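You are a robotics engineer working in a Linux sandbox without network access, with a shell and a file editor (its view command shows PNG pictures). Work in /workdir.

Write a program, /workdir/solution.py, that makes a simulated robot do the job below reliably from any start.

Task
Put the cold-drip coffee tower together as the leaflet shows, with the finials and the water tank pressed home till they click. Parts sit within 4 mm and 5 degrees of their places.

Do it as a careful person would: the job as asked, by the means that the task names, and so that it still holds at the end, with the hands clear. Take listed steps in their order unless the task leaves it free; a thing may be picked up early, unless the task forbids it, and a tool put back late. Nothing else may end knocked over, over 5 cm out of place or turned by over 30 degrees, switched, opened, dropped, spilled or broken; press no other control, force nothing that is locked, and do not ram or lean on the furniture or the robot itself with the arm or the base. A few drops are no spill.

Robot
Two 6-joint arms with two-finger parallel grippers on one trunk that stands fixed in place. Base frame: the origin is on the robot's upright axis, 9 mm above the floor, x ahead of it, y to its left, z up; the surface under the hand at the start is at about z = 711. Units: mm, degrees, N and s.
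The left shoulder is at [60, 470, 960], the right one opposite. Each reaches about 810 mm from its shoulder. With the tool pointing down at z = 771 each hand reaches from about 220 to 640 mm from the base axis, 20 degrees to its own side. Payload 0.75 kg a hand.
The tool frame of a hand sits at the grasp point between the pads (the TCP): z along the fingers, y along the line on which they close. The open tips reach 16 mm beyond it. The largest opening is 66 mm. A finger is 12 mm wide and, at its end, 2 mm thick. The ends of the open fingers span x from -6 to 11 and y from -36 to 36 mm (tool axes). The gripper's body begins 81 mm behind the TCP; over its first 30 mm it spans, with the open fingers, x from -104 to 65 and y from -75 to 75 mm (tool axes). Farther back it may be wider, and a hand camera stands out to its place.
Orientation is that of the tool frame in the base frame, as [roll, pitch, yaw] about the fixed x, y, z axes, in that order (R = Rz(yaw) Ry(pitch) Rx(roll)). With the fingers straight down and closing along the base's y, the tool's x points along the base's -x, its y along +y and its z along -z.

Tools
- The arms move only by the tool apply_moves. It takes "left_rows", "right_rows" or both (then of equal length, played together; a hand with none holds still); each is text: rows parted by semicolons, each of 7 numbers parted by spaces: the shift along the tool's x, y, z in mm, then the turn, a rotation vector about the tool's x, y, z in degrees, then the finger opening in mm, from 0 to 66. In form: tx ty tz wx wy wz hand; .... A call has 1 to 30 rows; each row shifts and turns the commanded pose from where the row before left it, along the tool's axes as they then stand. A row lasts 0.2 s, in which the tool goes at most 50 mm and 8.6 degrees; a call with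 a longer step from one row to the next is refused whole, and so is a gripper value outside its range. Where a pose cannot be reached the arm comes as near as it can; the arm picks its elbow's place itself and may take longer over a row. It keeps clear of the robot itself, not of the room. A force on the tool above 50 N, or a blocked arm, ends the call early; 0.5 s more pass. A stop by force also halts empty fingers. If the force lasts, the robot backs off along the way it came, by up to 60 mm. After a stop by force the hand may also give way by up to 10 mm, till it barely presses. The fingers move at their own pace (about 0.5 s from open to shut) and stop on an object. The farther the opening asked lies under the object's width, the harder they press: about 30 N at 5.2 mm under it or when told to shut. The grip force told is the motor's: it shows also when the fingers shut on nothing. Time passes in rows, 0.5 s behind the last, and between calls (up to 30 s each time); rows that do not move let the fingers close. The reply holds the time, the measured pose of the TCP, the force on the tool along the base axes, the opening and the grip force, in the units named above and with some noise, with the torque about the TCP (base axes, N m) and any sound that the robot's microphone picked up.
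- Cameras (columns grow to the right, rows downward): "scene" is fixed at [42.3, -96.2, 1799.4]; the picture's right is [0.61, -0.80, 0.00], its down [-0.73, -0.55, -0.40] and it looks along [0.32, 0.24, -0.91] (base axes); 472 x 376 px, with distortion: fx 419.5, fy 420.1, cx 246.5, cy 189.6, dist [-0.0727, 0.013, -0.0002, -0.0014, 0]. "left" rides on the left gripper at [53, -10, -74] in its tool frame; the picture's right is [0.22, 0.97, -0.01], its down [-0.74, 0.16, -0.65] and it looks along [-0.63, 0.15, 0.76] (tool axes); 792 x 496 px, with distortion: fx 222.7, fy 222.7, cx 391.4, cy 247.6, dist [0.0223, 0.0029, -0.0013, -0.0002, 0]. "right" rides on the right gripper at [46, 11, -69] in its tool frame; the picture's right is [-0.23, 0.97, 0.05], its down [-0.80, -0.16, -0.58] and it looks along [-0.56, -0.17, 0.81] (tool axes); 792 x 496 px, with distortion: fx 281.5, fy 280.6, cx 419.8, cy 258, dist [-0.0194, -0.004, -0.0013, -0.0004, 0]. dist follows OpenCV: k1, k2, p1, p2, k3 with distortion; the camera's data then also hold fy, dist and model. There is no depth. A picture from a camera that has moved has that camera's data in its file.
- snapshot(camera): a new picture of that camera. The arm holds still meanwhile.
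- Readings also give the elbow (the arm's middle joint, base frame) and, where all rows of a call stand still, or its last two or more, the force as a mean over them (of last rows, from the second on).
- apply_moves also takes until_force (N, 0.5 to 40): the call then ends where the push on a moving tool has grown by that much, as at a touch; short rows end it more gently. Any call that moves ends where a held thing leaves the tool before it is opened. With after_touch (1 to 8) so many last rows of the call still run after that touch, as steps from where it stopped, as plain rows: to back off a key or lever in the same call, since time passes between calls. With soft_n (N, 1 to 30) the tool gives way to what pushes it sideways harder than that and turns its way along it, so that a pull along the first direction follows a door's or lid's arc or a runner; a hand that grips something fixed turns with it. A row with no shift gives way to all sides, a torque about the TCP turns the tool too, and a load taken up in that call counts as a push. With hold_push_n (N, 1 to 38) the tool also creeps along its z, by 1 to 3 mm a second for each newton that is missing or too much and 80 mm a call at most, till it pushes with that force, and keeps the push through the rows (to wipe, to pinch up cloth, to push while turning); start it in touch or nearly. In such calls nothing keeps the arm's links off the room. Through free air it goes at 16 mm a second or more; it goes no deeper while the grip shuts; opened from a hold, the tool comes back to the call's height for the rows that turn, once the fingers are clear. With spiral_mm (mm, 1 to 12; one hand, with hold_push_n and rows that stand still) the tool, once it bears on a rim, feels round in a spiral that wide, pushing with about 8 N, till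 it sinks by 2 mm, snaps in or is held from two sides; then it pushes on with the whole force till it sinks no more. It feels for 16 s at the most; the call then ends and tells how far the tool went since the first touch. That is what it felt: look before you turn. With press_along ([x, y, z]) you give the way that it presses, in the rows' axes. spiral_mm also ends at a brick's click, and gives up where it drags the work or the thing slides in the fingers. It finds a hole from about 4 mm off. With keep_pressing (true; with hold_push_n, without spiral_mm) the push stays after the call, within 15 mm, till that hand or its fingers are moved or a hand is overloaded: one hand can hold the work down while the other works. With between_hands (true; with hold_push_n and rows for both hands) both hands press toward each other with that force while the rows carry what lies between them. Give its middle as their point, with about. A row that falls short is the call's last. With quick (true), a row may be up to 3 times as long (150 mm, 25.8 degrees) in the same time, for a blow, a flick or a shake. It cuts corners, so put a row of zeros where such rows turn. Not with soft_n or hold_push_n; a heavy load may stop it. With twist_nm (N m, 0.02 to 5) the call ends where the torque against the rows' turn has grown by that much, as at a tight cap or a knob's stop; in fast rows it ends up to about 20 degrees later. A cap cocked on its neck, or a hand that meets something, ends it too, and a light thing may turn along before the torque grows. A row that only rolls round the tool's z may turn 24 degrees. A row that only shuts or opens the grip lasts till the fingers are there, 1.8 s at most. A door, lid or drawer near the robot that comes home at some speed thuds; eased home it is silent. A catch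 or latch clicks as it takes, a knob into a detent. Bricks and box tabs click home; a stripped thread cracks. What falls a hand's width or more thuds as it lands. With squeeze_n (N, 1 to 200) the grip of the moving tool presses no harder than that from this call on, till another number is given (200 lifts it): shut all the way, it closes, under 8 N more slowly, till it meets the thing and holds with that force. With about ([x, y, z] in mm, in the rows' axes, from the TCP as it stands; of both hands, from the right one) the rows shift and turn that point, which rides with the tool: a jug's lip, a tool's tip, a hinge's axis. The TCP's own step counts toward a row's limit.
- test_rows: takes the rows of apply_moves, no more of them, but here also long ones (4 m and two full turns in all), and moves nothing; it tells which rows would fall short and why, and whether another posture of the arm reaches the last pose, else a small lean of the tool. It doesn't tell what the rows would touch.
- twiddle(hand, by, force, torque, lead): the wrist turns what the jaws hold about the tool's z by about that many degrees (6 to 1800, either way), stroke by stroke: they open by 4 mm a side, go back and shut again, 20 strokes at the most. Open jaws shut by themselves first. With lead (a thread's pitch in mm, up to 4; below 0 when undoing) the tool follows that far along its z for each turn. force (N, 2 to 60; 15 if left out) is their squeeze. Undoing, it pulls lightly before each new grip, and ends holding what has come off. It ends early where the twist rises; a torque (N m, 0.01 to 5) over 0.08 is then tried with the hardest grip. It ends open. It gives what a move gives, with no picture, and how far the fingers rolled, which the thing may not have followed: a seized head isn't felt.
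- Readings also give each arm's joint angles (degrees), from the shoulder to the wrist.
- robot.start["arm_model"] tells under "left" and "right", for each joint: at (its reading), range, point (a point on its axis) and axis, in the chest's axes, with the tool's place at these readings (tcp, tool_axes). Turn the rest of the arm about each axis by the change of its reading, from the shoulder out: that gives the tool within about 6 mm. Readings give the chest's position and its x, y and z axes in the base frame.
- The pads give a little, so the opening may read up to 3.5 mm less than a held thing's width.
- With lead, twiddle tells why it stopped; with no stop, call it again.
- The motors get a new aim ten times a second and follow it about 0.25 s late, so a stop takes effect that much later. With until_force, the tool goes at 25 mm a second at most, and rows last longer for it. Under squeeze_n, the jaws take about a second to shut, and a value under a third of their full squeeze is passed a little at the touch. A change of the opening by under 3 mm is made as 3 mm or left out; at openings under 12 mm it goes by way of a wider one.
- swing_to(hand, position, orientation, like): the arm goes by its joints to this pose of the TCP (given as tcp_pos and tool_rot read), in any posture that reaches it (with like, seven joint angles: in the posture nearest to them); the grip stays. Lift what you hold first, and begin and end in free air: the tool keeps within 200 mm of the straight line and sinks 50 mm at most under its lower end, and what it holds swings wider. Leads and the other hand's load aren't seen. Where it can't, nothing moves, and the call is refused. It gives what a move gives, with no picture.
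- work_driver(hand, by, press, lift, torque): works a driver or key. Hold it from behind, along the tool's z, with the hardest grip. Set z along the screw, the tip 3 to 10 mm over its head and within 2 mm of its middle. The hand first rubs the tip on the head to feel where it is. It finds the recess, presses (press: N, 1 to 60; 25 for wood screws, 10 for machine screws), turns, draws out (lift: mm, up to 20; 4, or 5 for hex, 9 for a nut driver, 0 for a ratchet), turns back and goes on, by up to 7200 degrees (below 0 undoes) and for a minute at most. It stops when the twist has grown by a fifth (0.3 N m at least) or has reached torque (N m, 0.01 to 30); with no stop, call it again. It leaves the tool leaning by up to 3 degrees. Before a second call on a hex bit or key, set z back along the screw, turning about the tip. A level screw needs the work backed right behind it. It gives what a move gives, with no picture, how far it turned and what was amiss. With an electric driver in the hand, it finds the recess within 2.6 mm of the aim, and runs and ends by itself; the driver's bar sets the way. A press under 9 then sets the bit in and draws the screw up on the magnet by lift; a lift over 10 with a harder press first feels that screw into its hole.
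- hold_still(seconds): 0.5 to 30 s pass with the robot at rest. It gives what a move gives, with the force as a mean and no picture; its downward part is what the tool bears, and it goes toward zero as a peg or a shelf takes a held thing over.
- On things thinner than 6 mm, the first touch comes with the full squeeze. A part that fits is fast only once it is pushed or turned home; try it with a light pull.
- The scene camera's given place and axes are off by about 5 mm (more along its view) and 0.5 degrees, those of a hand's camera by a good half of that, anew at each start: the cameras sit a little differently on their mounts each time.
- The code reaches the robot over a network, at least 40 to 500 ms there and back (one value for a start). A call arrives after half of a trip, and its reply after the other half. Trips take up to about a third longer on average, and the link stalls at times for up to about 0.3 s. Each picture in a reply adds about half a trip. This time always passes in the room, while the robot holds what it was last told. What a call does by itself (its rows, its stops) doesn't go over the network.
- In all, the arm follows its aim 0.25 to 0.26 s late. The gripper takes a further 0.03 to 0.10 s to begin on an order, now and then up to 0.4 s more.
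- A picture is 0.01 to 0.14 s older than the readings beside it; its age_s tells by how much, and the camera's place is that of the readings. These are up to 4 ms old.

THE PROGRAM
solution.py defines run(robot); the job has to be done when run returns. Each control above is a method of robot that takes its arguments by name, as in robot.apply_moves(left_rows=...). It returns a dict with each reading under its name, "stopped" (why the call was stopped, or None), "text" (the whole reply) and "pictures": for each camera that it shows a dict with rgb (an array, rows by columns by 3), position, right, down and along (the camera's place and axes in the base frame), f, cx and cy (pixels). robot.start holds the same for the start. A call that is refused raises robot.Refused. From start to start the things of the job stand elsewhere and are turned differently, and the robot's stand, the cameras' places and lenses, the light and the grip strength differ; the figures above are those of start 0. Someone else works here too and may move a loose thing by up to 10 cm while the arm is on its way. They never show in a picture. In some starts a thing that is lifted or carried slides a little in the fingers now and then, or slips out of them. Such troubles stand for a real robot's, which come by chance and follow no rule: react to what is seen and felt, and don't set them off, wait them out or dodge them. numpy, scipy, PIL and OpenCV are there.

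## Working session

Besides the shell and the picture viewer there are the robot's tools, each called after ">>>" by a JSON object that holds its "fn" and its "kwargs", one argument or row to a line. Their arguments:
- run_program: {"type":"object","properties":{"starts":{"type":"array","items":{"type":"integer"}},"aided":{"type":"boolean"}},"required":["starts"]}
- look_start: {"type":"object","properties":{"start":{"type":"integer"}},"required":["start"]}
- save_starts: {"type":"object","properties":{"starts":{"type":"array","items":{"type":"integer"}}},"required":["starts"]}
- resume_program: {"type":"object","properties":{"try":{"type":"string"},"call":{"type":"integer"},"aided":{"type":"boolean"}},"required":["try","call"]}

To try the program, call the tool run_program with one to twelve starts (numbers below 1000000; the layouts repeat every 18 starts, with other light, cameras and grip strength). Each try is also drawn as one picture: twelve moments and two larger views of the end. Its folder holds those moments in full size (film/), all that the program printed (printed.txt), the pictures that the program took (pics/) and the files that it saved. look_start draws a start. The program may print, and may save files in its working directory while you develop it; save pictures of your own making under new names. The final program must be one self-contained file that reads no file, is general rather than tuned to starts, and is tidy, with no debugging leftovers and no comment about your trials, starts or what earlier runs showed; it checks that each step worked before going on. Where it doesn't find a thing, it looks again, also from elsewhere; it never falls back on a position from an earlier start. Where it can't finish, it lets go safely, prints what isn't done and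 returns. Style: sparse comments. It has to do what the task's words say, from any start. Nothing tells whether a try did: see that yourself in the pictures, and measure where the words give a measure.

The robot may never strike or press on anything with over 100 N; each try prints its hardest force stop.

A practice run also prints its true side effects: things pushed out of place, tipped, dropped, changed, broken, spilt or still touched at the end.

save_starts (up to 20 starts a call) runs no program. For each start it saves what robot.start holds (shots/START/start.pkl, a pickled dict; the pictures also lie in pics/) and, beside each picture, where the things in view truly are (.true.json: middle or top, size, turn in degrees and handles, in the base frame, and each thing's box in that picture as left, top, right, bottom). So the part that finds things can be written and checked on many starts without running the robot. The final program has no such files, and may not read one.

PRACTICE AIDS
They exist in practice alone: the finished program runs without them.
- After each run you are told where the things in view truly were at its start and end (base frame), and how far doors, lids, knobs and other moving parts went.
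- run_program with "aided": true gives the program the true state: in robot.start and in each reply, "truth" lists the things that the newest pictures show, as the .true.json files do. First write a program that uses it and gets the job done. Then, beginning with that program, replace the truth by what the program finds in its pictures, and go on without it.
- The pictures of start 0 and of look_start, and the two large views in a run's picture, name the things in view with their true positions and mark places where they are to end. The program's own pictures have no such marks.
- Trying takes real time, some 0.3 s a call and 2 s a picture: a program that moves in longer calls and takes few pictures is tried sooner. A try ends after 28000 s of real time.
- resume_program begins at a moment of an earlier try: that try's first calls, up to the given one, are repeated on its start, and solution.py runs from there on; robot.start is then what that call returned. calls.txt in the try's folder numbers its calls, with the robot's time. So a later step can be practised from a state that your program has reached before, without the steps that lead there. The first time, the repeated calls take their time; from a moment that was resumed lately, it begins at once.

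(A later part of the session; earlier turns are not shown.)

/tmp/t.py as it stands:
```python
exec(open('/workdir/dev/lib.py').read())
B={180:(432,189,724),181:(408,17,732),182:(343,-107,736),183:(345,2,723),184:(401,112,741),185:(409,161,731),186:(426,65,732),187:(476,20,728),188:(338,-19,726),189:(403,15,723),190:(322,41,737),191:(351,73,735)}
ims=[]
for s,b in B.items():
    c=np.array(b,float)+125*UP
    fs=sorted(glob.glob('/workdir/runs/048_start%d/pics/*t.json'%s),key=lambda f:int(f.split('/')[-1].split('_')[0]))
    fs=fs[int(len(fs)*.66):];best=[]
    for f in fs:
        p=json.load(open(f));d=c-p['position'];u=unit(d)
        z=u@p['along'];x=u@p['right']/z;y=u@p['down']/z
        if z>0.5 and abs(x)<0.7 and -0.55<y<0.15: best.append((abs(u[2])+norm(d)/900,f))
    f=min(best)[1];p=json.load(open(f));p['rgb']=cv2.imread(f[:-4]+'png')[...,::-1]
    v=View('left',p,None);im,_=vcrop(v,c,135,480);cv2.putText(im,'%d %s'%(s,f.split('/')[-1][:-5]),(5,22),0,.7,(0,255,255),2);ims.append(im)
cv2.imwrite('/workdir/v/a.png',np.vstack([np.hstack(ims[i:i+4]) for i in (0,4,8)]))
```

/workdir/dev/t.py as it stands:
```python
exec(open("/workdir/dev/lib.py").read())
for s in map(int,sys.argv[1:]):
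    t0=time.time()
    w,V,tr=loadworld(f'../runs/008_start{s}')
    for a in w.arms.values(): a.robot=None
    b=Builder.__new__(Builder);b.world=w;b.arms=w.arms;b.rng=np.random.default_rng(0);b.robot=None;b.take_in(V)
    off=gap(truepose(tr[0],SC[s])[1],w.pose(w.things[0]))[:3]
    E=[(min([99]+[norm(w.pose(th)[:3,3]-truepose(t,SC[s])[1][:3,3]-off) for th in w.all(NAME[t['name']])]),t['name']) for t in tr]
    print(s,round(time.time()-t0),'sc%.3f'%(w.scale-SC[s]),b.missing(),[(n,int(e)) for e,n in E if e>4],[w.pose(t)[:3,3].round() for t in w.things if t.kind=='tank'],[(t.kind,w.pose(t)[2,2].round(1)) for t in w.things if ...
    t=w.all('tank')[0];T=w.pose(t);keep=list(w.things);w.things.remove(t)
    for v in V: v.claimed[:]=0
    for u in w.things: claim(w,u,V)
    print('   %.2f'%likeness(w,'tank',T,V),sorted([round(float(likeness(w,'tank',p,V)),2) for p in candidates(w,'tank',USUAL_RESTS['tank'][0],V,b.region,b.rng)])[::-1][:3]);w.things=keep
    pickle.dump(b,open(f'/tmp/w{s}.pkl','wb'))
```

View /workdir/v/a.png

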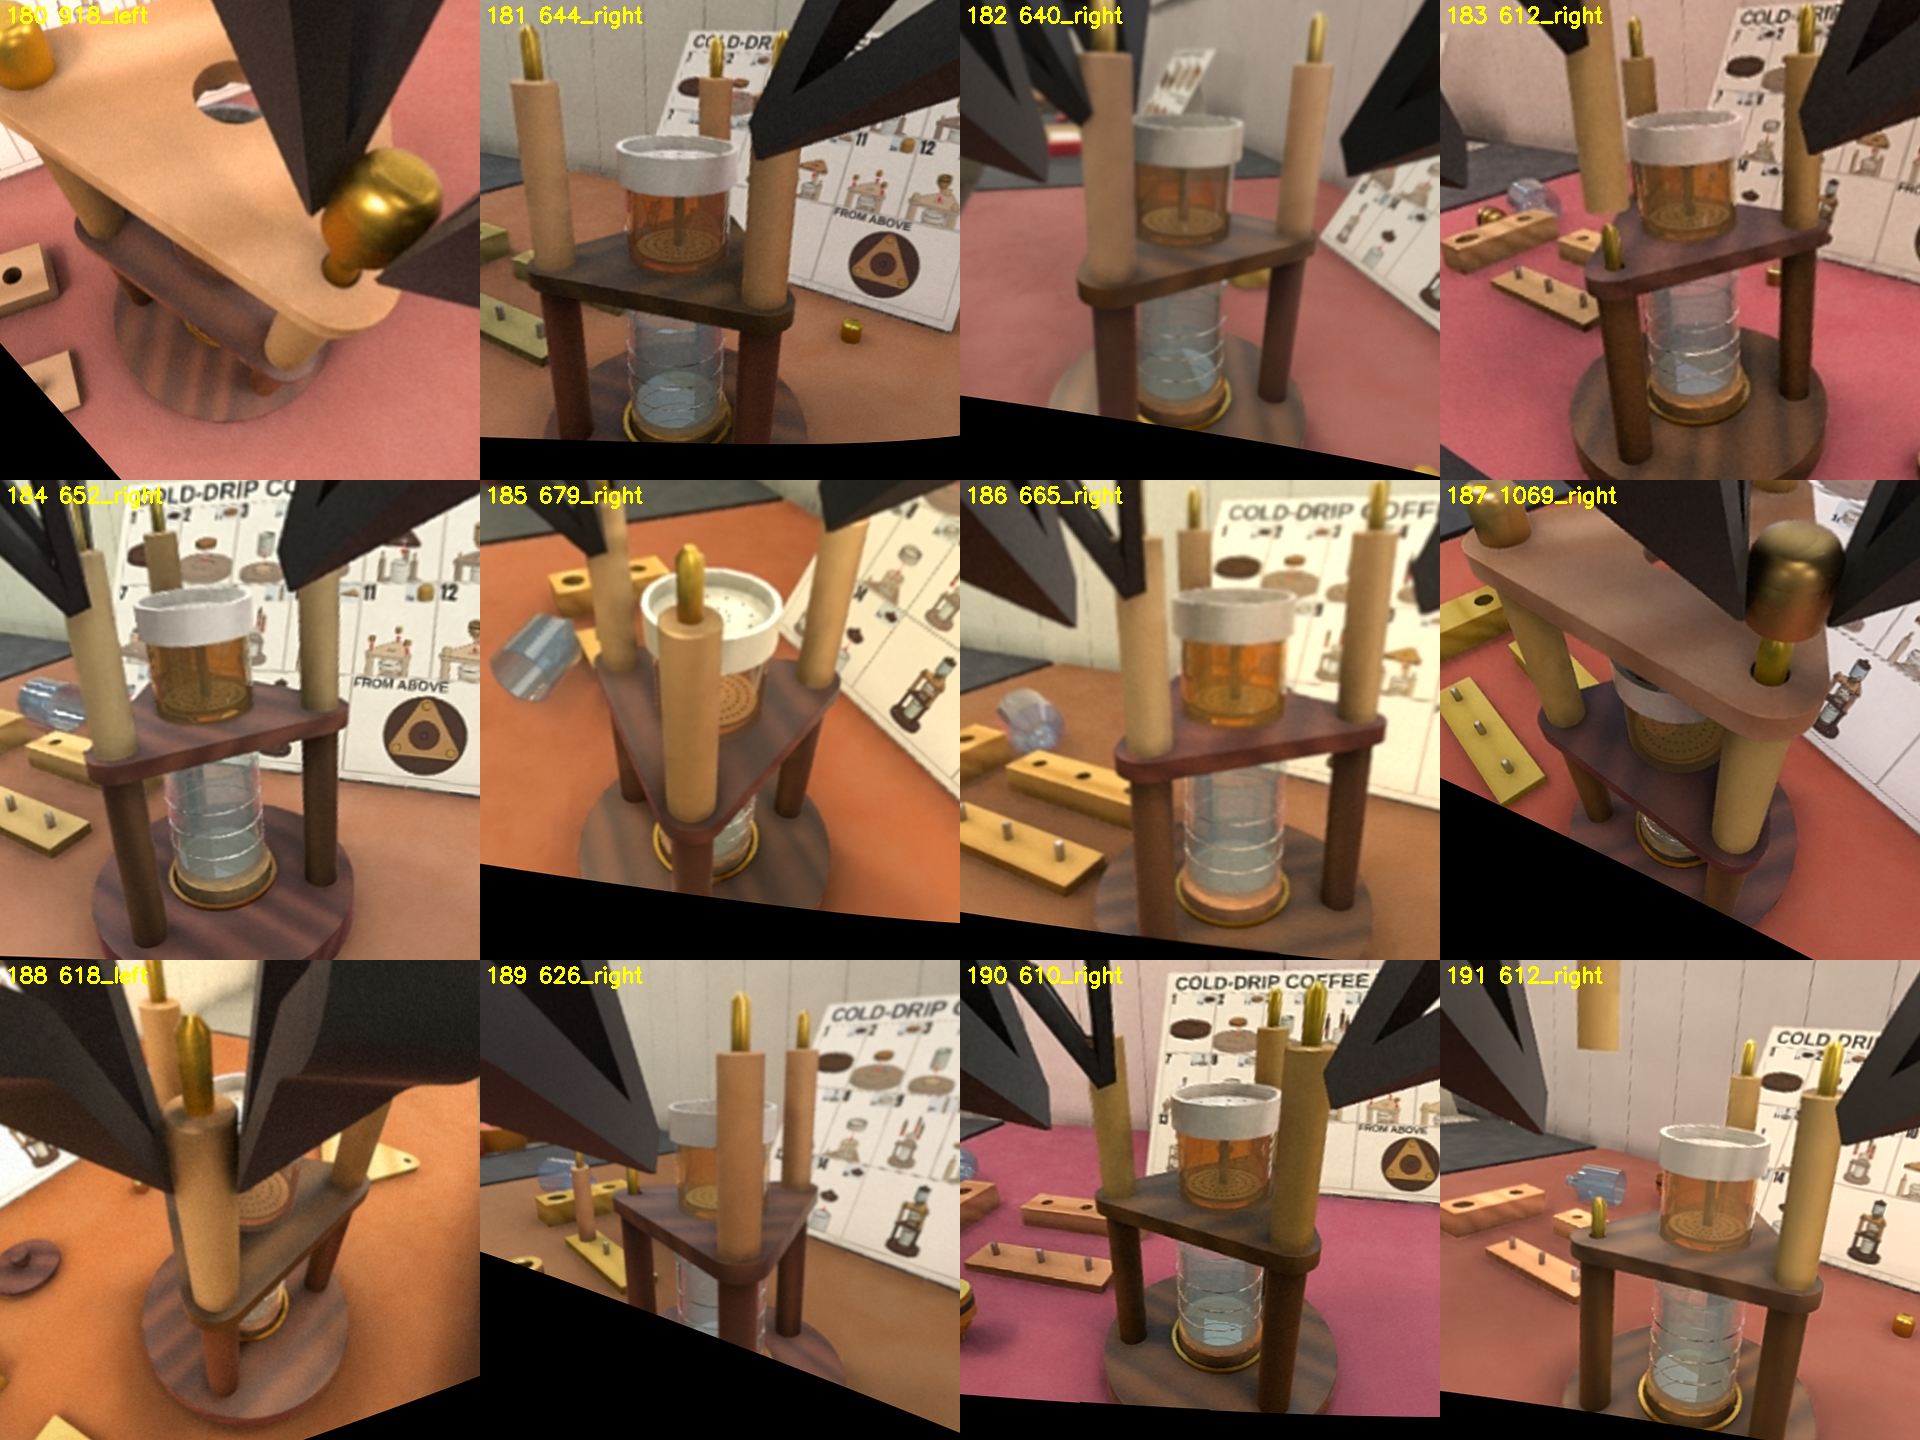

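```bash
cd /workdir/dev; export OMP_NUM_THREADS=1 OPENBLAS_NUM_THREADS=1; sed -i 's/for s,b in B.items():/for s,b in [(k,B[k]) for k in (180,187,188,189)]:/; s/len(fs)\*.66/len(fs)*.53/; s/for i in (0,4,8)/for i in (0,)/' /tmp/t.py; python3 /tmp/t.py; cd ..; cmp solution.py dev/final_047.py && grep -n "#" solution.py | cut -c1-150 | grep -v -- "-----"
```

```text
383:# The finger on the tool's +y side, with the grip shut.
393:# The plate that carries the arms juts out over the table, and the robot keeps its hands a margin away from it.
649:# Joint offsets, shift and tilt of the arm's foot, shift and turn of its camera.
681:        # Where the edges of two things run together, neither can claim what the picture shows.
943:# What tells one end from the other where a part that lies on its side looks much alike both ways.
946:# The leaflet's steps after the base.
1254:# Where the fingers can take each turned part, the usual way first: (height, radius, how far beyond the TCP).
1261:# Rims to pinch where a part is too wide to come free of the open fingers: (point, thickness, pad).
1263:# The favourite angle between the fingers and a part's axis, where that isn't 20 degrees.
1265:# Tilts from which these parts drop back on their foot when they are let go on the table.
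1267:# Where shut fingers can hook into a flat part, or bear on its cork, to drag it: (radius, height).
1370:        # The table's top, and the wall behind the leaflet.
1433:        # A finger gets inside a rim only from above.
1437:        # A part never sits in the hand quite as planned.
1674:# Hand poses that together see the whole mat, for the right arm: (bearing, distance, tilt, roll, swerve).
1678:# More of them for a mat that lies far to one side: for the arm on that side, and for the other.
1682:# Stages of a search: how far off to look, how far off to expect the thing, how far inside the mat, least likeness.
1687:# How much of a part's outline usually matches edges, and the share of that which counts as seen.
1733:        # The scene camera is aimed at about the middle of the mat.
1815:            # Cameras that disagree by a millimetre pull a held part off its edges, so its own camera decides.
1977:            # On a level way the hand rises off whatever it comes to bear on.
1991:# Where each part goes: (what carries it, height of its foot on that, how deep it slides in or on).
2129:        # An arm that lets up fully springs back and can pull the part out again.
2231:            # Neither a spot nor a grasp that falls short of the seat may be chosen over and over.
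2308:        # If it sat like that all along, it has to be taken another way.
2337:                # If it lay there all along, the grasp was at fault.
2390:                # Till the filter shelf is on, whatever falls can hit the beaker.
```

View /workdir/v/a.png

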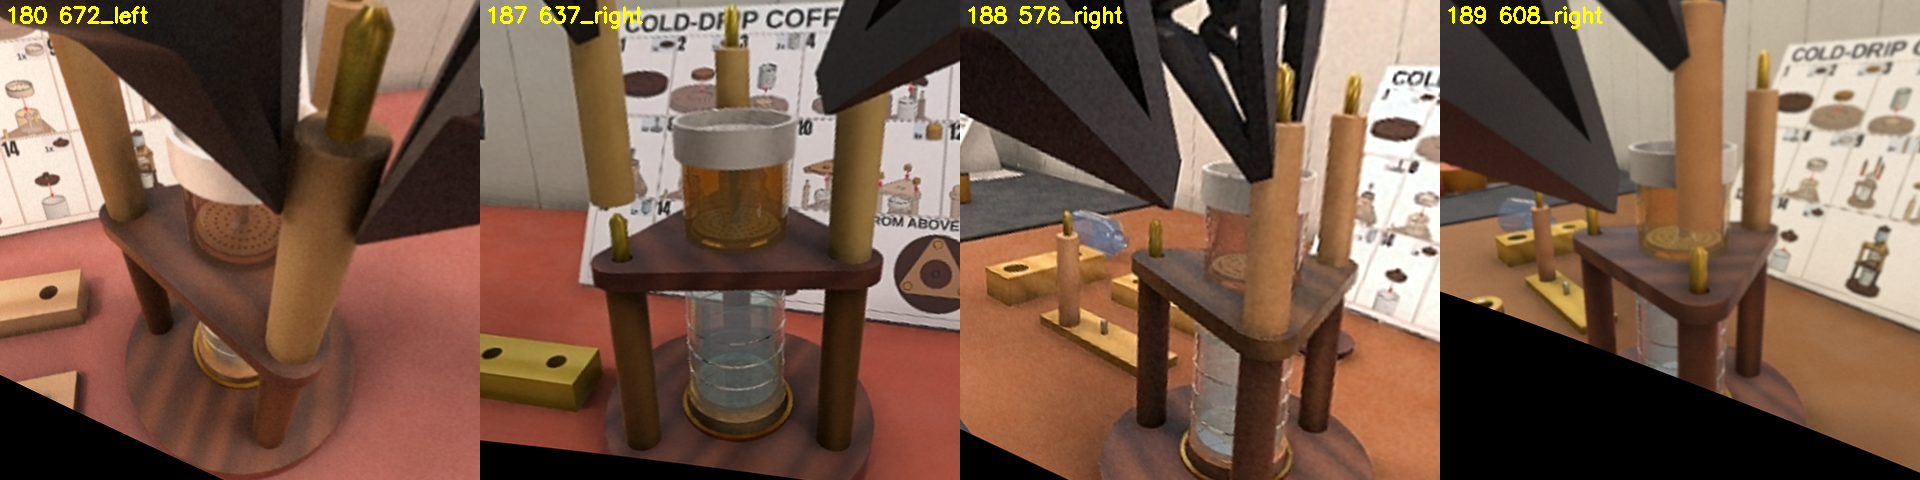

